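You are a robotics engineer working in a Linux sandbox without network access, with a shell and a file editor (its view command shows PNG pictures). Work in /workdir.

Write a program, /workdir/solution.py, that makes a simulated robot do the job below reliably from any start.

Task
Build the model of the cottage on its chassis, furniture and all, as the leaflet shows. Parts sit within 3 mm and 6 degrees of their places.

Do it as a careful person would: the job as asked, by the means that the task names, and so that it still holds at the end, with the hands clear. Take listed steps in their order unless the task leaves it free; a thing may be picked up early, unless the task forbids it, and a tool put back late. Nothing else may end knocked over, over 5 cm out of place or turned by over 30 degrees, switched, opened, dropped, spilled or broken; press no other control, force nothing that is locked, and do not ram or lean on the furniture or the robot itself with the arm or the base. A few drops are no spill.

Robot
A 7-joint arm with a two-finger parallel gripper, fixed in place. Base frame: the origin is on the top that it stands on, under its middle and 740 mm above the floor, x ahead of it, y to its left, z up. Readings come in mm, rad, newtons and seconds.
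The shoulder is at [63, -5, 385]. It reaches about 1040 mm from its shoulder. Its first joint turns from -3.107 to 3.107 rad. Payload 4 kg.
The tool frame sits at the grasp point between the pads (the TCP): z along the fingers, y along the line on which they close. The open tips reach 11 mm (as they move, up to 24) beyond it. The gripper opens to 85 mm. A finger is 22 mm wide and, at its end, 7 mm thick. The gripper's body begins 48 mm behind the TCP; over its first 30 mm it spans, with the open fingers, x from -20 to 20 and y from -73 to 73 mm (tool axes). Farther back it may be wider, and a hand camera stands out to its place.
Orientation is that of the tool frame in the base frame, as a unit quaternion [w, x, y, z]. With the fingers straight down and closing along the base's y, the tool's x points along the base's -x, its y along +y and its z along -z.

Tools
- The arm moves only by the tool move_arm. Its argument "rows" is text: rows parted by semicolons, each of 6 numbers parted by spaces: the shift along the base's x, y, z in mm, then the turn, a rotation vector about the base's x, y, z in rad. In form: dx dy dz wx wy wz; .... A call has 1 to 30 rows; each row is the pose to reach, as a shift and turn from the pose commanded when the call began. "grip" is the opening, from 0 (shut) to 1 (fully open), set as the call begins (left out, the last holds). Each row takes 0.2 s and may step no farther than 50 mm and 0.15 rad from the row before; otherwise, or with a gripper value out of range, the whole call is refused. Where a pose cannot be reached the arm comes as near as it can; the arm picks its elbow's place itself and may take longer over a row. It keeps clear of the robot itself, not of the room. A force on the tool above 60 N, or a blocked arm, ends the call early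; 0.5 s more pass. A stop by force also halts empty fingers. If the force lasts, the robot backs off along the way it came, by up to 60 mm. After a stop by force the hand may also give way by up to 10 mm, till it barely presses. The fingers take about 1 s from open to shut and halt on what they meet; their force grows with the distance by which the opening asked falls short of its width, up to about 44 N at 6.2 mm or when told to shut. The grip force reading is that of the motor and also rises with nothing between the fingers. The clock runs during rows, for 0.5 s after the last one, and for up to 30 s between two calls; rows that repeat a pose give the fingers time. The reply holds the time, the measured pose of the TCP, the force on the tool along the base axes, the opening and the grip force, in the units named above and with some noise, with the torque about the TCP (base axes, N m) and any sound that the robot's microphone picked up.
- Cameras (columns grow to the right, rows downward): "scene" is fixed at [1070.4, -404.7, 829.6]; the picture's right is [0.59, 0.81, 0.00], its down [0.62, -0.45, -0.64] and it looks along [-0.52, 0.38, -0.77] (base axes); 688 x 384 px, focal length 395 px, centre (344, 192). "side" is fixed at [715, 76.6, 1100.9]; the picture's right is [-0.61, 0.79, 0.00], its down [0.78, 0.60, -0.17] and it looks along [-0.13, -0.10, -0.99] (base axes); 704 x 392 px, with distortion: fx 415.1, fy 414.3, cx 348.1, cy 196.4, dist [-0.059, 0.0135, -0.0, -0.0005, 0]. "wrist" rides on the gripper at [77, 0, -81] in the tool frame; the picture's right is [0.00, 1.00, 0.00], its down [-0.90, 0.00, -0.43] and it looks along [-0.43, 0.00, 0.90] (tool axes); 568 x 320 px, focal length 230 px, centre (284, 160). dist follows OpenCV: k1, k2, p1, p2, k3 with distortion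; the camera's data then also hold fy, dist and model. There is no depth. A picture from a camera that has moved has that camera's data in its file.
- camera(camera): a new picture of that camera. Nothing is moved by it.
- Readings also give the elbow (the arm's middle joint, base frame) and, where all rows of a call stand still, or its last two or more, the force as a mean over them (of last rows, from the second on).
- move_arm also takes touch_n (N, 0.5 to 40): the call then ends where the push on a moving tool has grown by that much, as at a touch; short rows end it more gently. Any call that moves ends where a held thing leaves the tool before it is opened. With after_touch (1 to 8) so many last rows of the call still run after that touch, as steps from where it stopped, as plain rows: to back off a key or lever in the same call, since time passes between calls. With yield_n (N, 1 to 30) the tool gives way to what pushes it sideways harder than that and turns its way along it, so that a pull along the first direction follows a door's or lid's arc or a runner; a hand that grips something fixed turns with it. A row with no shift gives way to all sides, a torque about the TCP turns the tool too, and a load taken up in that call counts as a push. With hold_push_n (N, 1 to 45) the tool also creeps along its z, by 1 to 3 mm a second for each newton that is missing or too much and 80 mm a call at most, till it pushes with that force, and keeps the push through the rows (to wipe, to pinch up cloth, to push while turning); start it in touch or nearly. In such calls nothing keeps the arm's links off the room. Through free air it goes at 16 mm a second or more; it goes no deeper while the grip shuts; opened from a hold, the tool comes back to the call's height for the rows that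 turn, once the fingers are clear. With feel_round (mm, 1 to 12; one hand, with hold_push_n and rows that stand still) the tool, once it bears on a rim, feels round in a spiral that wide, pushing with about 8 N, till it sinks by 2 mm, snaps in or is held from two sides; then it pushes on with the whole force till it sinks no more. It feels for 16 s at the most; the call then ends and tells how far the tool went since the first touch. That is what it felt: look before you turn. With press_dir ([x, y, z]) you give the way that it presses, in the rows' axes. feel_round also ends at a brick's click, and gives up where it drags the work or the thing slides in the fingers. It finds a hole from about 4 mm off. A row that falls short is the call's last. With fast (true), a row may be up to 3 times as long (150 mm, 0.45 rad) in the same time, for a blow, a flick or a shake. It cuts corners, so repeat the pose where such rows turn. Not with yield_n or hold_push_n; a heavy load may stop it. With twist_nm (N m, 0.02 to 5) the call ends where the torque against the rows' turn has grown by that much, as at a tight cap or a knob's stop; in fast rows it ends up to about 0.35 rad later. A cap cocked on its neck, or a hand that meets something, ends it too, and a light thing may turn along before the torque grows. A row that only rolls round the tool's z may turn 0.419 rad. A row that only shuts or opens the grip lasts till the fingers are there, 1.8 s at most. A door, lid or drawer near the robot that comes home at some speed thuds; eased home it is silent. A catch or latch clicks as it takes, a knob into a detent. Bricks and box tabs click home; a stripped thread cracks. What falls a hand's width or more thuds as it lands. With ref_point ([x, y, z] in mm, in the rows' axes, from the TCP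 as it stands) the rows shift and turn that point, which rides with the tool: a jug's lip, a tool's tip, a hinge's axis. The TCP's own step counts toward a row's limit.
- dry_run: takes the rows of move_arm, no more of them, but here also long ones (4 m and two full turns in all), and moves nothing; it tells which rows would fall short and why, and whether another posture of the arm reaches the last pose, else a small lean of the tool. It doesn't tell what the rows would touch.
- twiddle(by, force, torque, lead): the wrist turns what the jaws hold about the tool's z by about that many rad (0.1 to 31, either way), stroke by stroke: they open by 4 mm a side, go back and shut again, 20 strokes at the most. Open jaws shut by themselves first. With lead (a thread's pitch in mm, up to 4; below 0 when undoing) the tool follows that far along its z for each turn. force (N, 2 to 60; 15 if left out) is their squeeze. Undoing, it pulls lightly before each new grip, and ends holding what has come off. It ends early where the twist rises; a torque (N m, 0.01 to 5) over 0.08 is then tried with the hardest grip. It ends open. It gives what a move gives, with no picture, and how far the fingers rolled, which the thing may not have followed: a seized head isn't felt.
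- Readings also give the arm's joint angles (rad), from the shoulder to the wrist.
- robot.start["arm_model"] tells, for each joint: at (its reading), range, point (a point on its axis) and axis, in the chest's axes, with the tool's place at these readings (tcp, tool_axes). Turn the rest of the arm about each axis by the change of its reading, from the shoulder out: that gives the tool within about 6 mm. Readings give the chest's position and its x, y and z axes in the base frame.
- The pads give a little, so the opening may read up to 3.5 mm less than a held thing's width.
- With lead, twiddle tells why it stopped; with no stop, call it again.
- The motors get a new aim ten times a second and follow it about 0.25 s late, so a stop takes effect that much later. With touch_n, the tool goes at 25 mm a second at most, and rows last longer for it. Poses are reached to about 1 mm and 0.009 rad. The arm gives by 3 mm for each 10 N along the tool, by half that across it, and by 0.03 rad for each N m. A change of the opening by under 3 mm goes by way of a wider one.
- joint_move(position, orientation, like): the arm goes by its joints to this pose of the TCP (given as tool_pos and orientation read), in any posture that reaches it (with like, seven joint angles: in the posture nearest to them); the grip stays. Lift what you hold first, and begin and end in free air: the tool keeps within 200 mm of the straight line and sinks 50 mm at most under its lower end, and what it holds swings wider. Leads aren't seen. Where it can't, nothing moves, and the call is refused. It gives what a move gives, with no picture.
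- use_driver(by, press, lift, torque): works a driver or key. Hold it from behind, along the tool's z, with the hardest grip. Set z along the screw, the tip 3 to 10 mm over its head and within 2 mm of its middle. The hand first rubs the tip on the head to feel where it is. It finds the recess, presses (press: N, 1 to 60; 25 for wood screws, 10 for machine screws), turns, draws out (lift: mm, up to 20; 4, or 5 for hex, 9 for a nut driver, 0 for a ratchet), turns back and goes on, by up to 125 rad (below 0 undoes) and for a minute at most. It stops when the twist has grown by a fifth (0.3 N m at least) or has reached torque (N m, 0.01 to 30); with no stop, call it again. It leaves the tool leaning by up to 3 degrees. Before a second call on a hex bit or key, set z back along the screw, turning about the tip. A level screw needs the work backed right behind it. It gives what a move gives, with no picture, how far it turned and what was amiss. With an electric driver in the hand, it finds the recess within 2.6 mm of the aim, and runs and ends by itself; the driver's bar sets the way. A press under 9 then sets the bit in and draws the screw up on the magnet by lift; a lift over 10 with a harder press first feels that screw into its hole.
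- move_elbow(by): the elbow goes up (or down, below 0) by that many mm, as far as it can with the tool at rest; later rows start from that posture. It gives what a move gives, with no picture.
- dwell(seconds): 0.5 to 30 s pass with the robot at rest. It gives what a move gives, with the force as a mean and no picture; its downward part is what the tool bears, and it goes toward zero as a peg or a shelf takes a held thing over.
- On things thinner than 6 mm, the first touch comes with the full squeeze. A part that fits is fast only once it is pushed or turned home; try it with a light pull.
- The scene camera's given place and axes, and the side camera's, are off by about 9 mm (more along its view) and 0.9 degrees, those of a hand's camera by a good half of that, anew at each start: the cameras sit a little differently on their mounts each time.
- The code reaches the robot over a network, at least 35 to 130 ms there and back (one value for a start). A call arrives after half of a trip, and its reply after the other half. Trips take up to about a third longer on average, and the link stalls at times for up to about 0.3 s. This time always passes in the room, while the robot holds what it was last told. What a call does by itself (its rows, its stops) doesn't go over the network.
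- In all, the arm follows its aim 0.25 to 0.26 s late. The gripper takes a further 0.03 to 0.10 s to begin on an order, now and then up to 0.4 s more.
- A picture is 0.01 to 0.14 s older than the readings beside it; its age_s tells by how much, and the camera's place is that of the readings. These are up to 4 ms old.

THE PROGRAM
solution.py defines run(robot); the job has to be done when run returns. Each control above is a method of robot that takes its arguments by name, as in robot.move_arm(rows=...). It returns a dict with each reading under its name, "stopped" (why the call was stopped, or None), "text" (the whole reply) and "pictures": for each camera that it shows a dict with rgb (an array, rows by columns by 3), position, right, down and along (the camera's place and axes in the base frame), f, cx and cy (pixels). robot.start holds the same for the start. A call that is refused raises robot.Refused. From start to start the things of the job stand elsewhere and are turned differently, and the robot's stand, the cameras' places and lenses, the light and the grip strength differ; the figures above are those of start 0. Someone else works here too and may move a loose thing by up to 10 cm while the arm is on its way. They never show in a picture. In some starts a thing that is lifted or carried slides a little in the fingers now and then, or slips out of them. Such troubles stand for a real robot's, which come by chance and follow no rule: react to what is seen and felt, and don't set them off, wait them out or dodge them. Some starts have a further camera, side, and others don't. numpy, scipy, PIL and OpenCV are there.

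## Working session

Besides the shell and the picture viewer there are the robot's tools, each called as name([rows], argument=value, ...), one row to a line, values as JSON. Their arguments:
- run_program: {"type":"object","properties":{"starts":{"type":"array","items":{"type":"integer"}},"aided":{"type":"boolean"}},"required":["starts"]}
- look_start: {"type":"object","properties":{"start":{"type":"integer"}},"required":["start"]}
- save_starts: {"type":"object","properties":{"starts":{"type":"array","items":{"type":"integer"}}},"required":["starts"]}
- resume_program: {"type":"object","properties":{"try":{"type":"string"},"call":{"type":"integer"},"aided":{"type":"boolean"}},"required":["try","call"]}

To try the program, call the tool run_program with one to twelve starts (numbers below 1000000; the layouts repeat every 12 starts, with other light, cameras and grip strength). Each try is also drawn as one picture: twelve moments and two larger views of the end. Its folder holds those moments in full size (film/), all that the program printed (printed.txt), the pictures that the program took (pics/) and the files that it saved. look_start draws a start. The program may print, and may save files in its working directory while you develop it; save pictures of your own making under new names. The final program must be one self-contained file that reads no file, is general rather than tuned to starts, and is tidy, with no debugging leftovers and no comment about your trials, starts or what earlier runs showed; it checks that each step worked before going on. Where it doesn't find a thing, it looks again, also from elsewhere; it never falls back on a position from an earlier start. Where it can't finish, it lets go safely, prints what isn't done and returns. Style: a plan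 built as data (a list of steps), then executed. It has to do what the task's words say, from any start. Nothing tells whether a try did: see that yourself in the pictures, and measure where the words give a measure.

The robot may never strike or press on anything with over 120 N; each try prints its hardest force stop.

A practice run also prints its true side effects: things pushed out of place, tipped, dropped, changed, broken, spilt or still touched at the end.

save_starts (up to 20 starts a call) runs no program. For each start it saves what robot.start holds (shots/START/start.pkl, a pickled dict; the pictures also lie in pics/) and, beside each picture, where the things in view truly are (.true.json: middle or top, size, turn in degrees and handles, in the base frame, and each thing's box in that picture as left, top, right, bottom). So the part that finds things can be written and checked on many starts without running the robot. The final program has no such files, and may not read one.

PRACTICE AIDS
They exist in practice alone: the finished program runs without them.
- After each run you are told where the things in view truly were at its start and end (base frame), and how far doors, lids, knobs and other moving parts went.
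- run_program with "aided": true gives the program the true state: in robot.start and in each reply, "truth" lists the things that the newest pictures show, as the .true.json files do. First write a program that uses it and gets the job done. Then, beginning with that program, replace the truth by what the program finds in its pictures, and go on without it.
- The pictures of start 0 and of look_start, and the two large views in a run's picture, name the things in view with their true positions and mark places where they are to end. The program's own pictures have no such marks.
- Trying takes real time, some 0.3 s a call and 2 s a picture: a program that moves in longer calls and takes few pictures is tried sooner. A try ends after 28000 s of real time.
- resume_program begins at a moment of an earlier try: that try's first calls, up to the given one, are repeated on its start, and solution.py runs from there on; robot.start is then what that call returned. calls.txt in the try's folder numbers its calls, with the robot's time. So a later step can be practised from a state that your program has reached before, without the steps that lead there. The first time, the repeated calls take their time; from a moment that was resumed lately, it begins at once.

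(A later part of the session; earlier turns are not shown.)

```bash
cd /workdir; cat src/s5b_fallen.py src/s6_arm.py
```

```text
# ---------------------------------------------------------------- finding a part that may lie any way up

LOOSE = (5, 5, 5, 8, 8, 8)
QUARTER_TURNS = Rotation.create_group("O").as_matrix()


def products(v, twice=1):
    """The six products of the components of vectors; with twice=2, as they count in a quadratic form."""
    return np.float32(np.concatenate([v * v, twice * v * np.roll(v, 1, -1)], -1))


class DeepCanvas(Canvas):
    """A view as evidence for a shape that may lie on the other bodies, or in front of them."""

    def __init__(self, view, shape, others):
        super().__init__(view, shape)
        rays, faces = view.all_rays(), np.zeros(self.free.shape, np.float32)
        self.depth = np.full(self.free.shape, 1e4, np.float32)
        for n, body in enumerate(others):
            mask = np.ones_like(self.free)
            view.blot(mask, body)
            at = np.nonzero(mask == 0)
            depth, face = body.shape.cast(body.local(view.eye), rays[at] @ body.pose[:3, :3])
            faces[at] = np.where(depth < self.depth[at], 1000 * n + face + 1, faces[at])
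            self.depth[at] = np.minimum(depth, self.depth[at])
        self.foreseen = cv2.morphologyEx(faces, cv2.MORPH_GRADIENT, np.ones((3, 3), np.uint8)) > 0

    def shows(self, points):
        ahead = np.linalg.norm(points - self.view.eye, axis=1) < lookup(self.depth, self.view.pixels(points)) + 3
        return super().shows(points) * ahead

    def new_edges(self, blur):
        """For each pixel a quadratic form of a direction, 1 along an edge and -1 across it, and a weight; edges count
        where no other body explains them, and most beside the shape's paints."""
        normals, strength = self.view.edge_planes()
        painted = cv2.dilate(cv2.blur(-self.layers[..., -1], (3, 3)), np.ones((7, 7), np.uint8))
        strength *= ~self.foreseen * np.interp(painted, (-0.9, 0), (0.3, 1))
        weight = np.float32(self.free * np.where(self.foreseen, 0.3, 1))[..., None]
        forms = (products(np.cross(self.view.all_rays(), normals)) - products(normals)) * np.float32(strength)[..., None]
        return cv2.GaussianBlur(np.dstack([forms * weight, weight]), (0, 0), blur)


class EdgeField:
    """A block of space in cells, each with how well the views agree on an edge through it, for any direction."""

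    def __init__(self, canvases, shape, others, spot, reach):
        self.shape, self.cell = shape, 1.5 + shape.radius / 45
        self.origin = np.r_[spot[:2] - reach, -2 * self.cell]
        count, levels = int(2 * reach / self.cell), int((180 + shape.radius / 4) / self.cell)
        self.places = np.float32(np.indices((levels, count, count))[::-1].transpose(1, 2, 3, 0) * self.cell + self.origin)
        total = np.zeros((levels, count, count, 7), np.float32)
        for canvas in canvases:
            view = canvas.view
            edges = canvas.new_edges(max(0.4 * self.cell * view.focal / np.linalg.norm(view.eye - spot * (1, 1, 0)), 0.6))
            for layer, places in zip(total[:int((view.eye[2] - 60) / self.cell)], self.places):
                found, depth = [view.warp(image, pose(places[0, 0]), self.cell, (count, count)) for image in (edges, canvas.depth)]
                layer += found * (np.linalg.norm(places - np.float32(view.eye), axis=-1) < depth + 3)[..., None]
        self.forms = total[..., :6] / (total[..., 6:] + 0.8) * (total[..., 6:] / 2 - 0.4).clip(0, 1)
        self.room = np.min([self.places[..., 2], *[body.distance(self.places.reshape(-1, 3)).reshape(total.shape[:3])
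                                                   for body in others]], axis=0)
        self.forms[self.room < -self.cell] = (-0.5, -0.5, -0.5, 0, 0, 0)
        outer = np.flatnonzero(shape.distance(shape.points) > -0.1)
        picks = outer[np.linspace(0, len(outer) - 1, 70).astype(int)]
        self.points, self.tangents = np.float32(shape.points[picks] - shape.middle), np.float32(shape.tangents[picks])

    def along(self, points, tangents):
        """The mean evidence for sets of points with edges through them in these directions."""
        cells = ((points - np.float32(self.origin)) / self.cell + 0.5).astype(np.intp)
        index = np.ravel_multi_index(np.moveaxis(cells, -1, 0)[::-1], self.room.shape, mode="clip")
        return np.einsum("...k,...k", self.forms.reshape(-1, 6)[index], products(tangents, 2)).mean(-1)

    def rate(self, middles, turns):
        turns = np.float32(turns).swapaxes(-1, -2)
        return self.along(np.float32(middles)[..., None, :] + self.points @ turns, self.tangents @ turns)

    def lines(self, count):
        """Points and directions of the clearest edges that run through free space."""
        strength = np.linalg.norm(self.forms, axis=-1) * (self.room > 2) * (self.room < min(2 * self.shape.radius, 85))
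        peaks = np.flatnonzero(strength >= ndimage.maximum_filter(strength, 5).clip(1e-6))
        points = self.places.reshape(-1, 3)[peaks[np.argsort(-strength.ravel()[peaks])[:25 * count]]]
        k = np.arange(900) + 0.5
        ways = np.c_[np.sqrt(1 - (k / 900) ** 2)[:, None] * np.c_[np.cos(2.4 * k), np.sin(2.4 * k)], k / 900]
        steps = np.float32(np.linspace(-1, 1, 11)[:, None] * (3 + self.shape.radius / 3) * ways[:, None])
        scores = np.array([self.along(point + steps, ways[:, None]) for point in points])
        best, found = scores.max(1), []
        for _ in range(count):
            point, way = points[best.argmax()], ways[scores[best.argmax()].argmax()]
            found.append((point, way))
            best[np.linalg.norm(np.cross(points - point, way), axis=1) < 1.5 * self.cell] -= 0.08
            best[np.linalg.norm(points - point, axis=1) < self.shape.radius] -= 0.02
            best[(points == point).all(1)] = -np.inf
        return found

    def guesses(self):
        """Middles and turns that lay one of the shape's edges on one of the clearest lines, the best for each line."""
        def onto(way):
            return Rotation.align_vectors([way], [(0, 0, 1)])[0].as_matrix()
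        rolls = np.array([about("z", roll) @ about("x", over) for roll in range(0, 360, 10) for over in (0, 180)])
        rolled = np.array([rolls @ onto(tangent).T for tangent in self.tangents]).reshape(-1, 3, 3)
        anchors = np.einsum("nij,nj->ni", rolled, self.points.repeat(len(rolls), 0))
        for point, way in self.lines(80):
            middles, turns = point - anchors @ onto(way).T, onto(way) @ rolled
            best = np.argsort(-self.rate(middles, turns))[:4]
            yield from zip(middles[best], turns[best])

    def climb(self, guesses):
        """Improve the guesses by small trial steps; gives scores with poses, the best first, without doubles."""
        middles, turns = map(np.array, zip(*guesses))
        each, chance = np.arange(len(middles)), np.random.default_rng(0)
        for size in np.geomspace(2, 0.3, 14) * self.cell:
            steps = chance.normal(size=(30, 6)) * size * (np.arange(30) > 0)[:, None] * (chance.random((30, 6)) < 0.4)
            middles = middles[:, None] + steps[:, :3] @ turns.swapaxes(1, 2)
            turns = turns[:, None] @ Rotation.from_rotvec(1.5 * steps[:, 3:] / self.shape.radius).as_matrix()
            scores = self.rate(middles, turns)
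            best = scores.argmax(1)
            middles, turns = middles[each, best], turns[each, best]
        found = []
        for k in np.argsort(-scores.max(1)):
            T = pose(middles[k], turns[k]) @ pose(-self.shape.middle)
            if not any(np.abs(T - other)[:3].dot((35, 35, 35, 1)).max() < 5 for _, other in found):
                found.append((scores[k].max(), T))
        return found


def borne(body, others, slack):
    """Whether a body could rest there: it cuts into nothing, and what it touches lies all round its middle."""
    contacts = [body.cloud[body.cloud[:, 2] < slack]]
    for other in others:
        if body.clearance(other) < slack:
            contacts += [body.cloud[other.distance(body.cloud) < slack], other.cloud[body.distance(other.cloud) < slack]]
    levers = (np.vstack(contacts) - body.middle) @ np.array([about("z", yaw)[0] for yaw in range(0, 360, 30)]).T
    return levers.max(0, initial=-np.inf).min() > -2 * slack and room([body], others) > -slack


def search_fallen(views, shape, spot, reach, others):
    """The best matches for a shape that lies within reach of a spot, on the table or on the other bodies."""
    canvases = [DeepCanvas(view, shape, others) for view in views]
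    space = EdgeField(canvases, shape, others, spot, reach + shape.radius)

    def settled(guesses, count):
        rough, finds = [], []
        for score, T in space.climb(guesses):
            body = Body(shape, T)
            if borne(body, others, 7):
                near = best_views(canvases, body, 4, 5)
                paints, shown = agreement(near, body)
                rough.append((3 * score + paints + min(shown, 2), near, body))
        for _, near, body in sorted(rough, key=lambda item: -item[0])[:count]:
            find = settle(near, body, others, LOOSE, 1.8)
            finds += [find] * bool(borne(Body(shape, find.pose), others, 3.5))
        return sorted(finds, key=lambda find: -find.score)

    finds = settled(space.guesses(), 12)
    for find in finds[:1]:
        shifts = np.vstack([np.zeros(3), 8 * np.eye(3), -8 * np.eye(3)])
        finds += settled([(middle, find.pose[:3, :3] @ turn) for turn in QUARTER_TURNS
                          for middle in apply(find.pose, shape.middle + shifts)], 16)
    return sorted(finds, key=lambda find: -find.score)


def laid_flat(views, body, others):
    """A fitted pose set right on the table or another level surface, if the body all but lies there with a whole face."""
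    normals = ConvexHull(body.cloud).equations[:, :3]
    down = normals[normals[:, 2].argmin()]
    T = pose(body.middle, Rotation.align_vectors([(0, 0, -1)], [down])[0].as_matrix()) @ shifted(body.pose, -body.middle)
    level = ground(body.middle + lattice(4, 8), others).max()
    laid = Body(body.shape, raised(T, level - Body(body.shape, T).bounds[0][2]))
    if down[2] > -0.99 or abs(laid.middle[2] - body.middle[2]) > 2.5 or room([laid], others) < -1.5:
        return body.pose
    return fit(views, laid, others, frame=pose(laid.middle), radii=(2.5, 1.5)).pose

# ---------------------------------------------------------------- the arm

FULL_OPENING = 85.0
STRETCH = (256.0, 724.0)


def line(A, B, step=40.0, turning=7.5):
    """Poses along the straight way from A to B, without A."""
    mm, degrees = gap(A, B)
    count = int(np.ceil(max(mm / step, degrees / turning, 1)))
    turn = rotvec(B[:3, :3] @ A[:3, :3].T)
    return [pose(A[:3, 3] + (B[:3, 3] - A[:3, 3]) * t, rotation(turn * t) @ A[:3, :3])
            for t in np.arange(1, count + 1) / count]


def through(*poses, step=40.0):
    return [T for A, B in zip(poses, poses[1:]) if max(gap(A, B)) > 1e-3 for T in line(A, B, step)]


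class Arm:
    """The arm with its hand and camera; aim is the pose last commanded, held a body in the tool frame, and lost the
    pose at which a part last left the fingers."""

    def __init__(self, robot):
        self.robot, self.reply = robot, robot.start
        self.aim, self.exact = self.now, False
        self.held, self.held_width, self.lost = None, 0.0, None
        self.lens, self.out_of_bounds = Lens(MOUNT), []
        model = robot.start["arm_model"]
        joints = np.array(model["point"]) + robot.start["chest position"]
        self.shoulder = np.r_[joints[0, :2], joints[1, 2]]
        self.hand = np.linalg.norm(np.subtract(model["tcp"], model["point"][5]))
        self.upper, self.fore = [np.linalg.norm(joints[i + 2] - joints[i]) for i in (1, 3)]

    @property
    def now(self):
        w, x, y, z = self.reply["orientation"]
        return pose(self.reply["tool_pos"], Rotation.from_quat([x, y, z, w]).as_matrix())

    @property
    def opening(self):
        return float(self.reply["grip_width"])

    def polar(self, T):
        """A tool pose as the wrist's bearing and radius, the TCP's height, the lean (two angles) and the roll."""
        wrist = T[:3, 3] - self.hand * T[:3, 2] - self.shoulder
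        bearing = np.degrees(np.arctan2(wrist[1], wrist[0]))
        R = about("z", -bearing) @ T[:3, :3]
        lean = unit(np.cross([0, 0, -1], R[:, 2])) * np.arccos(np.clip(-R[2, 2], -1, 1))
        roll = wrap(180 + yaw_of(rotation(-lean) @ R @ DOWN))
        return np.array([bearing, np.hypot(*wrist[:2]), T[2, 3], lean[0], lean[1], roll])

    def unpolar(self, values):
        """The tool pose for such values, drawn in or pushed out to where the wrist can be."""
        bearing, radius, height, lean_x, lean_y, roll = values
        R = about("z", bearing) @ rotation([lean_x, lean_y, 0]) @ about("z", roll - 180) @ DOWN
        level = height - self.hand * R[2, 2] - self.shoulder[2]
        radius = np.clip(radius, *np.sqrt(np.maximum(np.square(STRETCH) - level ** 2, 150 ** 2)))
        return at_height(pose(self.shoulder + about("z", bearing)[:, 0] * radius + self.hand * R[:, 2], R), height)

    def reaches(self, T):
        """Whether the stretch of the arm and the place and bend of the wrist stay inside their bounds."""
        wrist = T[:3, 3] - self.hand * T[:3, 2] - self.shoulder
        stretch, radius = np.linalg.norm(wrist), np.hypot(*wrist[:2])
        if not STRETCH[0] < stretch < STRETCH[1] or any(
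                zone.distance(np.array([wrist + self.shoulder]))[0] < 0 for zone in self.out_of_bounds):
            return False
        rise = np.arctan2(wrist[2], radius) - np.arccos((self.fore ** 2 + stretch ** 2 - self.upper ** 2)
                                                        / (2 * self.fore * stretch))
        forearm = np.r_[np.cos(rise) * wrist[:2] / radius, np.sin(rise)]
        bend = np.degrees(np.arccos(np.clip(forearm @ T[:3, 2], -1, 1)))
        return bend < 110

    def swing(self, A, B, step=40.0):
        """Poses on the way from A to B that goes round the shoulder and keeps the last joint in range."""
        a, b = self.polar(A), self.polar(B)
        fine = [self.unpolar(a + (b - a) * t) for t in np.linspace(0, 1, 11)]
        mm, degrees = np.max([gap(P, Q) for P, Q in zip(fine, fine[1:])], axis=0) * 10
        count = int(np.ceil(max(mm / step, degrees / 7.5, 1)))
        return [self.unpolar(a + (b - a) * t) for t in np.arange(1, count) / count] + [B]

    def lifted(self, T, height):
        return T if T[2, 3] >= height else self.unpolar(self.polar(at_height(T, height)))

    def rows(self, poses):
        steps = [np.r_[T[:3, 3] - self.aim[:3, 3], rotvec(T[:3, :3] @ self.aim[:3, :3].T)] for T in poses]
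        return ";".join(" ".join(f"{value:.5f}" for value in step) for step in steps)

    def note(self, reply):
        self.reply = reply
        if self.held and (abs(self.opening - self.held_width) > 3 or "left the tool" in (reply["stopped"] or "")):
            self.held, self.lost, self.aim, self.exact = None, self.now @ self.held.pose, self.now, False
            raise Trouble("it slipped from the fingers")

    def follow(self, poses, opening=None, **options):
        """Move through the poses; False if the arm stopped early or fell short."""
        if opening is not None:
            options["grip"] = float(np.clip(opening / FULL_OPENING, 0, 1))
        poses = [T for A, B in zip([self.aim, *poses], poses) for T in line(A, B, 48, 8.4)]
        for first in range(0, len(poses), 28):
            batch = poses[first:first + 28]
            self.note(self.robot.move_arm(rows=self.rows(batch), **options))
            short = self.reply["stopped"] or "out of reach" in self.reply["text"]
            if short and not {"touch_n", "feel_round"} & set(options): trace("SHORT", self.reply["stopped"] or [l for l in self.reply["text"].split("\n") if "out of reach" in l])  # dev
            if short or "hold_push_n" in options:
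                self.aim, self.exact = self.now, False
                return not short
            self.aim = batch[-1]
        return True

    def go(self, *poses, step=40.0, **options):
        """Move along straight lines and come to rest."""
        return self.follow(through(self.aim, *poses, step=step) + [poses[-1]] * 2, **options)

    def set_fingers(self, opening):
        self.follow([self.aim], opening=opening)

    def settle(self, within=0.8):
        """In free air, go onto the aim by the joints: that ends closer than rows do, also after a move by feel."""
        if not self.exact or gap(self.now, self.aim)[0] > within:
            x, y, z, w = Rotation.from_matrix(self.aim[:3, :3]).as_quat().tolist()
            with contextlib.suppress(self.robot.Refused):
                self.note(self.robot.joint_move(position=self.aim[:3, 3].tolist(), orientation=[w, x, y, z],
                                                like=list(self.reply["joint angles"])))
                self.exact = True

    def look(self):
        picture = self.robot.camera(camera="wrist")["pictures"]["wrist"]
        carrier = pose(self.reply["tool_pos"], camera_pose(picture)[:3, :3] @ MOUNT[:3, :3].T)
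        return View(picture, self.lens, carrier, Body(fingers(round(self.opening)), carrier))

    def look_from_outside(self):
        picture = self.robot.camera(camera="scene")["pictures"]["scene"]
        return View(picture, Lens(camera_pose(picture)), np.eye(4), Body(hand(round(self.opening)), self.now))
```

```bash
cd /workdir; cat src/s7_plans.py
```

```text
# ---------------------------------------------------------------- what stands on the table, and ways to take it

HOVER = 70.0
RISES = (15, 25, 35, 45, 60, 80, 105)
WIDEST = 79.0
MOST_LEAN = 70.0


@dataclass(eq=False)
class Thing:
    """Something on the table, with the parts that stand in it (by name, as bodies in its frame)."""
    shape: Shape
    pose: np.ndarray
    symmetry: int = 1
    riders: dict = field(default_factory=dict)

    def rider(self, name):
        return Body(self.riders[name].shape, self.pose @ self.riders[name].pose)

    def pieces(self, *without):
        return [Body(self.shape, self.pose)] + [self.rider(name) for name in self.riders if name not in without]

    def whole(self):
        return Body(joined(self.shape, *self.riders.values()), self.pose)


def within(outline, points):
    """How far points lie inside a convex outline on the table, which is given by the equations of its sides."""
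    return -(points[..., :2] @ outline[:, :2].T + outline[:, 2]).max(-1)


def backed(T, by):
    return shifted(T, -by * T[:3, 2])


def turned(T, degrees, centre):
    """The pose turned round the upright through a point."""
    return flat(*centre[:2], 0, degrees) @ pose((-centre[0], -centre[1], 0)) @ T


def twins(T, symmetry):
    """The poses in which a part looks as it does in this one."""
    return [T @ flat(0, 0, 0, yaw) for yaw in range(0, 360, 360 // symmetry)]


def nearest_twin(T, symmetry, to):
    return min(twins(T, symmetry), key=lambda twin: gap(twin, to)[1])


def lean_of(tool):
    return np.degrees(np.arccos(np.clip(-tool[2, 2], -1, 1)))


@dataclass(eq=False)
class Hold:
    """A way to hold a part: the tool's pose in the part's frame, the width between the pads, how much wider they
    open for it, and the angle by which the closing fingers turn the part where it stands."""
    tool: np.ndarray
    width: float
    cost: float
    spare: float = 16.0
    skew: float = 0.0

    @property
    def wide(self):
        return int(min(self.width + self.spare + abs(self.skew), FULL_OPENING))

    @property
    def loose(self):
        return int(min(self.width + 6, FULL_OPENING))

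    def aligned(self, part):
        return turned(part.pose, self.skew, part.middle) if self.skew else part.pose

    def grasp(self, part):
        return self.aligned(part) @ self.tool

    def centred(self, seen):
        """A part's pose in the tool frame, with only those departures from this hold that the pads allow."""
        off = seen @ self.tool
        return nudge(np.r_[off[:3, 3] * (1, 0, 1), rotvec(off) * (0, 1, 0)]) @ inverse(self.tool)


def tool_axes(axis, flip, lean):
    """The tool's axes in a part's frame, with the pads closing along one of the part's axes."""
    closing = {"x": about("z", 90), "y": np.eye(3), "z": about("x", 90)}[axis]
    return closing @ about("z", flip) @ about("y", lean) @ DOWN


@functools.lru_cache(maxsize=None)
def holds(kind):
    """The holds with which a part can be set into its place."""
    found = []
    for grip, flip, lean in itertools.product(kind.grips, (0, 180), range(-60, 61, 5)):
        R = tool_axes(grip.axis, flip, lean)
        tips = np.array([grip.x, grip.y, grip.tips + 11 * abs(np.sin(np.radians(lean)))]) + 8 * R[:, 2] * (1, 1, 0)
        found += [Hold(twin @ pose(tips - R[:, 2] * tip_reach(grip.width), R), grip.width, grip.cost)
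                  for twin in twins(np.eye(4), 4)[:1 + (kind.symmetry == 4)]]
    return found


def pinches(kind):
    """Points round which the pads may meet opposite faces of a part, each with the axis and the width."""
    yield from ((np.array([grip.x, grip.y, grip.tips + 8]), grip.axis, grip.width) for grip in kind.grips)
    thin = np.ptp(kind.shape.corners[:, 1]) < 7
    for corners in [kind.shape.corners] + [solid.corners for solid in kind.shape.solids] * bool(thin):
        size, middle = np.ptp(corners, axis=0), (corners.min(0) + corners.max(0)) / 2
        ticks = [np.linspace(10 - span / 2, span / 2 - 10, 3 + 2 * (span > 100)) if span > 22 else [0] for span in size]
        for k in np.flatnonzero((size <= WIDEST) & (size > (0 if corners is kind.shape.corners else 25))):
            for shift in itertools.product(*[[0] if i == k else along for i, along in enumerate(ticks)]):
                yield middle + shift, "xyz"[k], size[k]


@functools.lru_cache(maxsize=None)
def odd_holds(kind):
    """Holds from all round, for a part that has fallen over."""
    pad = np.array([(x, 0, z) for x in np.arange(-10, 11, 2.0) for z in np.arange(-23, 0, 2.0)])
    part, found = Body(kind.shape, np.eye(4)), []
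    for (point, axis, width), lean, bite in itertools.product(pinches(kind), range(0, 360, 15), (8, 2, -1, -4, -8)):
        R = tool_axes(axis, 0, lean)
        for aside in (0, 7, -7) if axis == "x" and width > 25 else (0,):
            tips = pose(point + R[:, 2] * bite + R[:, 0] * aside, R)
            tool = backed(tips, tip_reach(width))
            touch = np.all([kind.shape.distance(apply(tips, pad + (0, side * (width / 2 - 2.1), 0))) < 0
                            for side in (1, -1)], axis=0)
            if touch.sum() >= 5 and part.clearance(Body(fingers(int(width) + 5), tool)) > 0.5:
                lever = np.linalg.norm(np.cross(apply(tips, pad[touch].mean(0)) - kind.shape.middle, R[:, 1]))
                cost = 10 + lever / 4 + 150 / touch.sum() + max(width - 72, 0)
                found += [Hold(tool @ flat(0, 0, 0, flip), width, cost, spare=11) for flip in (0, 180)]
    return found


def rests(shape):
    """The poses in which a part can be stood on the table, each with the quarter turns it takes to right it."""
    size = shape.high - shape.low
    for k, degrees in ((0, 0), (0, 90), (0, -90), (1, 90), (1, -90)):
        R = about("xy"[k], degrees)
        corners = (shape.corners - shape.middle) @ R.T
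        feet = corners[corners[:, 2] < corners[:, 2].min() + 0.5, :2]
        if not degrees or min(*feet.max(0), *-feet.min(0)) > 2:
            yield bool(degrees) + bool(degrees and size[k] > WIDEST), pose((0, 0, -corners[:, 2].min()) - R @ shape.middle, R)


@dataclass(eq=False)
class Carry:
    """How a part gets from where it lies to a goal: the hold, the shifts that lift it free, its end pose."""
    hold: Hold
    lift: list
    goal: np.ndarray
    relay: bool = False


class Planner:
    """Finds carries for a part among the other bodies: to one of its goal poses, or first to a stop on the table.
    It keeps away from the misses, tool poses in which the fingers have failed to get hold."""

    def __init__(self, arm, kind, part, goals, bodies, table, misses=()):
        self.arm, self.kind, self.part, self.goals, self.bodies, self.misses = arm, kind, part, goals, bodies, misses
        self.table = table
        self.rests = list(rests(kind.shape))
        for name in ("room_to_take", "room_to_leave", "way_out", "stops", "leads_on"):
            setattr(self, name, functools.lru_cache(maxsize=None)(getattr(self, name)))

    def plan(self):
        return self.direct(self.part, 32) or self.relay() or self.direct(self.part, np.inf)

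    def room_to_take(self, part, hold):
        """The hand's clearance on its way to a hold; 0 where it has too little, or does not reach."""
        grasp, least = hold.grasp(part), np.inf
        missed = any(max(gap(nearest_twin(grasp, 2, miss), miss)) < 12 for miss in self.misses)
        if missed or not (self.arm.reaches(grasp) and self.arm.reaches(backed(grasp, HOVER))):
            return 0
        for by, bodies in ((0, []), (0, [part]), (0, self.bodies), (25, [part, *self.bodies]), (HOVER, self.bodies)):
            least = min(least, room([Body(hand(hold.wide), backed(grasp, by))], bodies))
            if least < 1.8:
                return 0
        return least * (room([Body(hand(int(hold.width)), grasp)], self.bodies) > 0.5)

    def room_to_leave(self, end, hold):
        """The hand's clearance where it lets go of a part and backs off; 0 where it has too little."""
        release, least = end.pose @ hold.tool, np.inf
        if not all(self.arm.reaches(raised(release, rise)) for rise in (0, 45, 90)):
            return 0
        for T in (release, raised(release, 30), backed(release, 30), backed(release, HOVER)):
            least = min(least, room([Body(hand(hold.loose), T)], self.bodies))
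            if least < 1.5:
                return 0
        return least

    def way_out(self, part, hold):
        """The shifts that lead the held part up from among its neighbours, stepping aside where need be, or None."""
        needs = [min(3, part.clearance(body) - 1) for body in self.bodies]
        queue, seen = [(0, [(0, 0, 0)])], set()
        while queue and len(seen) < 150:
            effort, way = heapq.heappop(queue)
            x, y, level = way[-1]
            if way[-1] in seen:
                continue
            seen.add(way[-1])
            moved = Body(part.shape, shifted(hold.aligned(part), (x, y, RISES[level])))
            tool = moved.pose @ hold.tool
            if ((level > 4 or self.arm.reaches(tool)) and room([Body(hand(int(hold.width)), tool)], self.bodies) > 2
                    and all(moved.clearance(body) > (3 if x or y else need) for body, need in zip(self.bodies, needs))):
                if level == len(RISES) - 1:
                    last = next(k for k, place in enumerate(way) if place[:2] == (x, y))
                    return [np.array([x, y, RISES[level]]) for x, y, level in way[:last + 1]]
                heapq.heappush(queue, (effort - 1, way + [(x, y, level + 1)]))
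                for dx, dy in ((15, 0), (-15, 0), (0, 15), (0, -15)) if level <= 4 else ():
                    heapq.heappush(queue, (effort + 1, way + [(x + dx, y + dy, level)]))
        return None

    def strain(self, part, hold, end):
        """What a carry costs for its tight places and for the turning of the wrist; inf where it is not open."""
        least = self.room_to_leave(end, hold)
        least = least and min(least, self.room_to_take(part, hold))
        if not least or self.way_out(part, hold) is None:
            return np.inf
        rolls = np.array([self.arm.polar(T)[5] for T in (self.arm.aim, hold.grasp(part), end.pose @ hold.tool)])
        return (3 * max(6 - least, 0) + 0.2 * np.linalg.norm(self.way_out(part, hold)[-1][:2])
                + 0.004 * np.abs(np.diff(rolls)).sum() + 0.3 * (np.abs(rolls[1:]) - 160).clip(0).sum())

    def offers(self, part, some_holds, ends):
        """Pairs of a hold and an end pose (given with a cost of its own), in order of cost and lean."""
        found = []
        for hold in some_holds:
            first = lean_of(hold.grasp(part))
            for cost, T in ends if first <= MOST_LEAN else ():
                if (last := lean_of(T @ hold.tool)) <= MOST_LEAN:
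                    found.append((cost + hold.cost + 0.2 * (first + last), hold, T))
        return sorted(found, key=lambda offer: offer[0])

    def direct(self, part, limit):
        """The cheapest carry straight to a goal, or None if there is none under the limit."""
        best = None
        for price, hold, _ in self.offers(part, holds(self.kind), [(0, self.goals[0].pose)]):
            for goal in self.goals:
                if price < limit and (cost := price + self.strain(part, hold, goal)) < limit:
                    limit, best = cost, Carry(hold, self.way_out(part, hold), goal.pose)
        return best

    def stops(self, index):
        """The part in one of its rests, on the roomiest spots of the table, turned all ways."""
        shape, spots = self.kind.shape, self.arm.shoulder * (1, 1, 0) + lattice(725, 25)
        inside = within(self.table, spots)
        free = np.min([body.distance(spots + (0, 0, z)) for body in self.bodies for z in (8, 80)], axis=0)
        merit = (np.minimum(free, 80) + np.minimum(inside, 30) - 0.05 * np.linalg.norm(spots - self.part.middle, axis=1)
                 - 0.1 * np.abs(np.linalg.norm((spots - self.arm.shoulder)[:, :2], axis=1) - 520))
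        merit[(inside < 5) | (free < 15)] = -np.inf
        found = []
        for _ in range(8):
            spot = spots[merit.argmax()]
            merit[np.linalg.norm(spots - spot, axis=1) < 55] = -np.inf
            for yaw in range(0, 360, 30):
                stop = Body(shape, flat(*spot[:2], 0, yaw_of(self.goals[0].pose) + yaw) @ self.rests[index][1])
                if within(self.table, stop.cloud).min() > -15 and all(stop.clearance(body) > 12 for body in self.bodies):
                    found.append(stop)
        return found

    def turnings(self, part, below):
        """The holds that can be had on a part, each with a rest under some rank in which it can set the part down."""
        options = [*holds(self.kind), *(odd_holds(self.kind) if part.pose[2, 2] < 0.99 else ())]
        if part.pose[2, 2] > 0.99 and part.bounds[0][2] < 2:
            options += [replace(hold, skew=skew, cost=hold.cost + 0.6 * abs(skew))
                        for hold in options for skew in (12, -12, 24, -24)]
        ends = [(60 * rank, rest) for rank, rest in self.rests if rank < below]
        for _, hold, rest in self.offers(part, options, ends):
            if room([Body(hand(hold.loose), rest @ hold.tool)], []) > 1.5 and self.room_to_take(part, hold):
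                yield hold, next(index for index, (_, T) in enumerate(self.rests) if T is rest)

    def leads_on(self, stop, rank):
        """Whether the part can be brought on from a stop: to a goal, or to a more upright rest."""
        return bool(next(self.turnings(stop, rank), None) if rank else self.direct(stop, 32))

    def relay(self):
        """A carry to the most upright stop on the table that leads on, or None."""
        part, tries = self.part, collections.Counter()
        for hold, index in self.turnings(part, 1 if part.pose[2, 2] > 0.99 else 3):
            tries[index] += 1
            stops = [(self.strain(part, hold, stop), stop) for stop in self.stops(index)] if tries[index] <= 8 else []
            for cost, stop in sorted(stops, key=lambda item: item[0])[:12]:
                if cost < np.inf and self.leads_on(stop, self.rests[index][0]):
                    return Carry(hold, self.way_out(part, hold), stop.pose, relay=True)
        return None

    def stop_for(self, hold):
        """An upright pose on the table for the part that is in the hand, or None."""
        stops = [stop for stop in self.stops(0) if self.room_to_leave(stop, hold) > 3]
        stops.sort(key=lambda stop: len(self.arm.swing(self.arm.aim, stop.pose @ hold.tool)))
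        return next((stop.pose for stop in stops[:24] if self.leads_on(stop, 0)), None)

    def openness(self, part):
        """How free the space would be round and over a part, from 0 to 2, if it came to lie on what is under its middle."""
        level = ground(part.middle + lattice(12, 24), self.bodies).min()
        patch = part.cloud[::4] * (1, 1, 0) + (0, 0, level)
        return sum(np.min([body.distance(patch + (0, 0, rise)) for body in self.bodies], axis=0).clip(0, rise).mean() / rise
                   for rise in (20, 55))

    def slide(self, way):
        """The openness and the shift at the best place to which the part can slide along a way, if need be uphill."""
        part, rise, found = self.part, 2.0, [(0, 0, 0)]
        needs = [min(2, part.clearance(body) - 1) for body in self.bodies]
        for far in range(5, 141, 5):
            moved = [Body(part.shape, shifted(part.pose, far * way + (0, 0, rise + more))) for more in (0, 1.5, 3)]
            moved = next((it for it in moved if all(it.clearance(body) > need for body, need in zip(self.bodies, needs))), None)
            if not moved or within(self.table, moved.middle) < min(within(self.table, part.middle), 10):
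                break
            rise = moved.middle[2] - part.middle[2]
            found += [(self.openness(moved) - far / 1000, far, rise - 2)] * (far > 10)
        openness, far, rise = max(found)
        return openness, far * way + (0, 0, rise)

    def press_for(self, shift):
        """A tool pose in which the shut fingers bear on the part and have room to draw it by that shift, or None."""
        part, eye = self.part, self.part.middle + (0, 0, 2000)
        rays = unit(part.middle + lattice(part.shape.radius, part.shape.radius / 12) - eye)
        depth = part.shape.cast(part.local(eye), rays @ part.pose[:3, :3])[0]
        tops = eye + rays[np.isfinite(depth)] * depth[np.isfinite(depth), None]
        tops = tops[np.argsort(np.linalg.norm((tops - part.middle - 5 * unit(shift))[:, :2], axis=1))]
        tops = tops[np.geomspace(1, len(tops), 10).astype(int) - 1]
        yaws = yaw_of(self.goals[0].pose) + np.arange(0, 360, 30)
        for least, top, lean, aside, yaw in itertools.product((5, 2), tops, (0, 12, 25), (0, 5, -5), yaws):
            press = pose(top, about("z", yaw) @ about("y", lean) @ DOWN) @ pose((aside, 0, -tip_reach(0)))
            way = [backed(press, HOVER), backed(press, 25), *[shifted(press, shift * t) for t in np.linspace(0, 1, 6)]]
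            if (all(self.arm.reaches(T) and abs(self.arm.polar(T)[5]) < 165 for T in (way[0], way[-1]))
                    and all(room([Body(hand(0), T)], self.bodies) > least for T in way)):
                return press
        return None

    def drag(self):
        """A press and a shift that draw the part into the open, or None."""
        slides = [self.slide(about("z", yaw_of(self.goals[0].pose) + yaw)[:, 0]) for yaw in range(0, 360, 10)]
        for openness, shift in sorted(slides, key=lambda slide: -slide[0])[:8]:
            if openness and (press := self.press_for(shift)) is not None:
                return press, shift
        return None
```

```bash
cd /workdir; cat src/s8_site.py
```

```text
# ---------------------------------------------------------------- getting about and keeping track

FAIR, SURE = 0.5, 0.8
SAFE_HEIGHT = 320.0
LOAD_HEIGHT = 44.0
UNCALIBRATED = (15, 15, 8, 1, 1, 3)


def vantage(target, yaw, tilt, distance):
    """The tool pose from which the hand's camera looks at a point."""
    R = about("z", yaw) @ about("y", -tilt) @ DOWN
    return pose(target - R @ MOUNT[:3, 2] * distance - R @ MOUNT[:3, 3], R)


def eye_of(T):
    return (T @ MOUNT)[:3, 3]


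def in_sight(T, points):
    """Which points the hand's camera shows well from a tool pose, past the fingers."""
    q = apply(inverse(T @ MOUNT), points)
    across, down = np.abs(q[:, 0]) / q[:, 2].clip(1), q[:, 1] / q[:, 2].clip(1)
    return (across < 1.12) & (np.abs(down) < 0.58) & ((down < 0.1) | (across < 0.2)) & (np.linalg.norm(q, axis=1) < 460)


class Site:
    """The things on the table as last seen, and the arm that moves among them, no lower than least_height."""

    def __init__(self, robot):
        self.arm = Arm(robot)
        self.things = {"robot": Thing(ROBOT_STAND, np.eye(4))}
        self.least_height = SAFE_HEIGHT - 40
        self.table = None
        self.hold = None

    @property
    def house(self):
        return self.things["chassis"]

    @property
    def bench(self):
        return Area(self.house.pose, (-600, 640), (-340, 220))

    def bodies(self, *without):
        return [body for name, thing in self.things.items() if name not in without for body in thing.pieces(*without)]

    def load(self, T):
        return Body(self.arm.held.shape, T @ self.arm.held.pose)

    def movers(self, T):
        return [Body(hand(round(self.arm.opening)), T)] + ([self.load(T)] if self.arm.held else [])

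    def travel(self, T):
        """Go to a tool pose over what stands on the table; a load goes slowly, and no higher than it must."""
        arm, bodies = self.arm, self.bodies()
        least, step = (LOAD_HEIGHT, 20) if arm.held else (self.least_height, 40)
        way = [arm.aim, *arm.swing(arm.aim, T, step)]
        if arm.held:
            way[1:-1] = [at_height(P, min(arm.aim[2, 3], T[2, 3])) for P in way[1:-1]]

        def clear_height(P):
            P = arm.lifted(P, P[2, 3] + least - room(self.movers(P), []))
            while P[2, 3] < 440 and room(self.movers(P), bodies) < 20:
                P = arm.lifted(P, P[2, 3] + 10)
            return P[2, 3]
        needs, index = np.array([clear_height(P) for P in way]), np.arange(len(way))
        heights = (needs - step * (np.abs(index - index[:, None]) - 1).clip(0)).max(1)
        way = [arm.lifted(P, height) for P, height in zip(way, heights)]
        arrived = arm.follow(through(arm.aim, way[0], step=step) + way[1:] + through(way[-1], T, step=step) + [T] * 2)
        if not arrived and (arm.reply["stopped"] or max(gap(arm.now, T)) > 8):
            raise Trouble("the arm was held up on its way")
        arm.settle(8)

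    def look(self):
        """A view from the hand; a held part that has slid between the pads is followed in it."""
        view = self.arm.look()
        if "leaflet" in self.things:
            view.cover(self.things["leaflet"].whole())
        if self.arm.held:
            part, tool = self.load(view.carrier), view.carrier
            kept = fit([view], part, slack=(0.3, 0.5, 0.3, 0.3, 0.3, 0.3), frame=tool, radii=(2, 1.5))
            slid = fit([view], part, slack=(3, 0.5, 5, 0.3, 5, 0.3), frame=tool, radii=(12, 6, 3, 1.5))
            trace("hold", kept.share, slid.share, slid.count, six(inverse(tool) @ slid.pose @ inverse(self.arm.held.pose), np.eye(4)), "true", truth_off(part, tool))  # dev
            if slid.share > kept.share + 0.25:
                self.arm.held = Body(part.shape, self.hold.centred(inverse(tool) @ slid.pose))
            view.cover(self.load(tool))
        return view

    def look_at(self, target, distance, yaws=range(0, 360, 30), tilt=0):
        """A list with one view of a point, from the handiest of these headings; empty if none is open."""
        arm, bodies = self.arm, self.bodies()
        spots = [(vantage(target, yaw, other, distance), abs(other - tilt)) for other in (0, 20, -20, 35) for yaw in yaws]
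        spots = [(len(arm.swing(arm.aim, T)) + 2 * off, T) for T, off in spots
                 if arm.reaches(T) and abs(arm.polar(T)[5]) < 165]
        screens = [body for body in bodies if body.distance(target[None])[0] > 1]
        for _, T in sorted(spots, key=lambda spot: spot[0]):
            if room(self.movers(T), bodies) > 25 and not any(body.hides(eye_of(T), target[None])[0] for body in screens):
                self.travel(T)
                return [self.look()]
        return []

    def look_round(self, spot, distance, count):
        """Views from several sides of what lies at a spot, on top of whatever is known to stand there."""
        column = spot * (1, 1, 0) + np.array([(x, y, z) for x, y, _ in lattice(10, 10) for z in range(15, 170, 5)])
        taken = np.any([body.distance(column) < 0 for body in self.bodies("robot", "leaflet")], axis=0)
        target = np.r_[spot[:2], column[taken, 2].max(initial=15) + 10]
        first = yaw_of(self.arm.aim[:3, :3] @ DOWN)
        return [view for yaw in np.linspace(first, first + 360, count, endpoint=False)
                for view in self.look_at(target, distance, yaw + np.array([0, 20, -20, 40, -40]), 10)]

    def survey(self, area, height=230):
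        """Views that together show an area twice over, as far as it can be seen."""
        arm, bodies, points = self.arm, self.bodies(), area.points(40, 15)
        points = points[np.linalg.norm(points - arm.shoulder * (1, 1, 0), axis=1) < 920]
        spots = [self.house.pose @ pose((x, y, height), about("z", yaw) @ about("y", -tilt) @ DOWN) for x, y, yaw, tilt
                 in itertools.product(range(-500, 601, 100), range(-300, 61, 90), range(0, 360, 45), (0, 15))]
        spots = [T for T in spots if arm.reaches(T) and abs(arm.polar(T)[5]) < 165]
        eyes, shown = np.array([eye_of(T) for T in spots]), np.array([in_sight(T, points) for T in spots])
        need, chosen, views = np.full(len(points), 2), [], []
        while len(chosen) < 10 and (gains := shown @ (need * (need + 1) / 2)).max() >= 8:
            best = gains.argmax()
            if room(self.movers(spots[best]), bodies) > 25:
                chosen.append(spots[best])
                hidden = np.any([body.hides(eyes[best], points) for body in bodies], axis=0)
                need = np.maximum(need - (shown[best] & ~hidden), 0)
                shown[np.linalg.norm(eyes - eyes[best], axis=1) < 100] = False
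            shown[best] = False
        while chosen:
            self.travel(chosen.pop(int(np.argmin([len(arm.swing(arm.aim, T)) for T in chosen]))))
            views.append(self.look())
        return views

    def locate(self, name, thing, area, views):
        """Find a thing in an area, with closer looks at the best matches while there is doubt; False if not there."""
        shape, others = thing.whole().shape, self.bodies(name)
        finds = search(views, shape, area, others, thing.symmetry)
        for turn in (0, 180, 90, None) if finds else ():
            best = max(finds, key=lambda find: find.score)
            rival = max((find.score for find in finds
                         if max(gap(nearest_twin(find.pose, thing.symmetry, best.pose), best.pose)) > 12), default=0)
            trace("locate", name, best.paints, best.edges, rival, best.pose[:3, 3], yaw_of(best.pose), len(views))  # dev
            if best.edges > FAIR and best.score > (rival + 0.05 if turn is None else max(rival + 0.2, SURE)):
                thing.pose = nearest_twin(best.pose, thing.symmetry, thing.pose)
                self.things[name] = thing
                return True
            if turn is not None:
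                middle = apply(best.pose, shape.middle)
                views += self.look_at(middle, 200 + shape.radius, yaw_of(views[-1].carrier) + turn + np.arange(-60, 61, 30))
                finds = [find for find in finds if np.linalg.norm(apply(find.pose, shape.middle) - middle) > 30]
                finds += search(views, shape, around(middle, 30), others, thing.symmetry) or [Find(best.pose, 0, 0)]
        return False

    def relocate(self, name):
        """Find a thing that a view did not show where it was: by a better look, close by, then all over the bench."""
        thing = self.things[name]
        body = thing.whole()
        if any(self.sight(name, view, 0.55, 0) for view in self.look_at(body.middle, 200 + body.shape.radius)):
            return
        near = around(body.middle, 150)
        if thing.pose[2, 2] > 0.999 and thing.pose[2, 3] < 1 and self.locate(name, thing, near, self.survey(near, 250)):
            return
        if name in HOLDERS or name == "chassis":
            if not self.locate(name, thing, self.bench, self.survey(self.bench, 290)):
                raise Trouble(f"the {name} is nowhere to be seen")
        else:
            self.find_fallen(name, thing)

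    def find_fallen(self, name, thing):
        """Find a part that may lie any way up, from its last known pose outward."""
        self.things.pop(name, None)
        shape, last, others = thing.shape, thing.whole().middle, self.bodies()
        farther = [(last + by, 140) for by in lattice(240, 240) if by.any() and within(self.table, last + by) > -90]
        views, finds = [], []
        for spot, reach in [(last, 40), (last, 140), *sorted(farther, key=lambda tile: -within(self.table, tile[0]))]:
            if reach == 40 or spot is not last:
                views = self.look_round(spot, 290, 6)
            for find in search_fallen(views, shape, spot, reach, others)[:1]:
                middle = apply(find.pose, shape.middle)
                trace("fallen", reach, find.paints, find.edges, middle, len(views))  # dev
                if find.edges > 0.3 and all(np.linalg.norm(apply(other.pose, shape.middle) - middle) > 5 for other in finds):
                    views += self.look_round(middle, 170 + shape.radius, 3)
                    finds += search_fallen(views, shape, middle, 15, others)
            best = max(finds, key=lambda find: find.score, default=Find(thing.pose, 0, 0))
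            trace("best", best.paints, best.edges, apply(best.pose, shape.middle), len(views))  # dev
            if best.edges + best.paints / 2 > (0.7 if reach == 40 else FAIR):
                likely = [find.pose for find in finds if find.score > best.score - 0.06]
                T = min(likely, key=lambda T: sum(gap(nearest_twin(T, thing.symmetry, thing.pose), at_height(thing.pose, T[2, 3]))))
                self.things[name] = Thing(shape, laid_flat(views, Body(shape, T), others), thing.symmetry)
                trace("FOUND", apply(T, shape.middle), lean_of(T @ pose(rot=DOWN)), six(self.things[name].pose, T), "true", truth_off(Body(shape, T), np.eye(4)))  # dev
                keep_state(self, name, last)  # dev
                return
        raise Trouble(f"the {name} is nowhere to be seen")

    def sight(self, name, view, least=0.4, too_few=30):
        """Bring a thing's pose up to date with a view; False if enough of it should show, but too little does."""
        thing = self.things[name]
        body = thing.whole()
        found = fit([view], body, self.bodies(name), frame=pose(body.middle), radii=(6, 3, 1.5))
        trace("sight", name, found.share, found.count, 0.0, six(found.pose, thing.pose))  # dev
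        if found.share > max(least, 0.4):
            thing.pose = found.pose
        return found.share > least or found.count < too_few

    def find_chassis(self):
        """Find the chassis and calibrate the hand's camera on it."""
        arm = self.arm
        home = arm.lifted(arm.aim, SAFE_HEIGHT)
        arm.go(home)
        view = arm.look_from_outside()
        for turn in range(0, 420, 60):
            score, hint = outlines([Canvas(view, CHASSIS)], CHASSIS, np.eye(4), around(arm.shoulder, 850), 1, 1)[0]
            trace("hint", score, hint[:3, 3], yaw_of(hint))  # dev
            if score > 0.3 and self.calibrate_at(hint[:3, 3]):
                return
            self.travel(turned(raised(home, 60), turn, home[:3, 3]))
            view = arm.look()
        raise Trouble("the chassis is nowhere to be seen")

    def calibrate_at(self, spot):
        views = self.look_at(spot + (0, 0, DECK), 400)
        hints = [T for view in views
                 for _, T in outlines([Canvas(view, CHASSIS)], CHASSIS, np.eye(4), around(spot, 160), 1, 3)]
        fits = [fit(views, Body(CHASSIS, T), slack=UNCALIBRATED, radii=(8, 5, 3, 2)) for T in hints]
        trace("confirm", np.array([found.share for found in fits]))  # dev
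        fits = [found for found in sorted(fits, key=lambda found: -found.share)[:1] if found.share > 0.4]
        if not fits:
            return False
        rough, self.least_height = flat(*fits[0].pose[:2, 3], 0, yaw_of(fits[0].pose)), 150
        self.arm.out_of_bounds = [Body(BEHIND_BENCH, rough)]
        for x, yaw, distance in ((-40, 0, 270), (90, 90, 230), (100, 180, 270), (-30, 270, 290)):
            views += self.look_at(apply(rough, (x, 0, DECK)), distance, yaw_of(rough) + yaw + np.array([0, 25, -25]))
        fits += [fit([view], Body(CHASSIS, rough), slack=UNCALIBRATED, radii=(12, 8, 5, 3, 2)) for view in views[1:]]
        good = [(view, found.pose) for view, found in zip(views, fits) if found.share > 0.55]
        trace("cal", np.array([found.share for found in fits]))  # dev
        self.least_height = SAFE_HEIGHT - 40
        if len(good) >= 3:
            views, guesses = zip(*good)
            found = calibrate(views, CHASSIS, guesses)
            trace("calibrated", found.share, found.pose[:3, 3], yaw_of(found.pose), six(self.arm.lens.mount, MOUNT))  # dev
            if found.share > 0.65:
                self.things["chassis"] = Thing(CHASSIS, found.pose)
                balance(views, found.pose)
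                return True
        self.arm.lens.mount, self.arm.out_of_bounds = MOUNT, []
        return False

    def find_leaflet(self):
        """Find the leaflet behind the chassis; until then the arm travels high enough to pass over it."""
        house = self.house.pose
        for x in (40, -120, 200):
            for view in self.look_at(apply(house, (x, 150, 0)), 480, yaw_of(house) + np.array([90, 60, 120])):
                score, T = match_print(view, [house @ flat(0, 250, 0, yaw) for yaw in range(-30, 31, 6)], lattice(300, 15))
                score, T = match_print(view, [T @ flat(0, 0, 0, yaw) for yaw in range(-6, 7, 2)], lattice(30, 5))
                trace("leaflet", score, (inverse(house) @ T)[:3, 3], yaw_of(inverse(house) @ T))  # dev
                if score > 0.62:
                    self.things["leaflet"], self.least_height = Thing(LEAFLET, T), 105
                    return

    def find_parts(self):
        """Find the loose parts and the holders, the plainest first; those not found are sought again from other heights."""
        waiting = {step.name: Thing(step.kind.shape, np.eye(4), step.kind.symmetry) for step in PLAN}
        for name, (shape, symmetry) in HOLDERS.items():
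            riders = {step.name: Body(step.kind.shape, flat(*step.slot)) for step in PLAN if step.holder == name}
            waiting[name] = Thing(shape, np.eye(4), symmetry, riders)
        missing = SEARCH_ORDER
        for height in (230, 290, 200):
            views = self.survey(self.bench, height)
            missing = [name for name in missing if not self.locate(name, waiting[name], self.bench, views)]
            if not missing:
                break
        else:
            raise Trouble("not found: " + ", ".join(missing))
        self.table = ConvexHull(np.vstack([body.cloud[:, :2] for body in self.bodies("robot", "leaflet")])).equations
```

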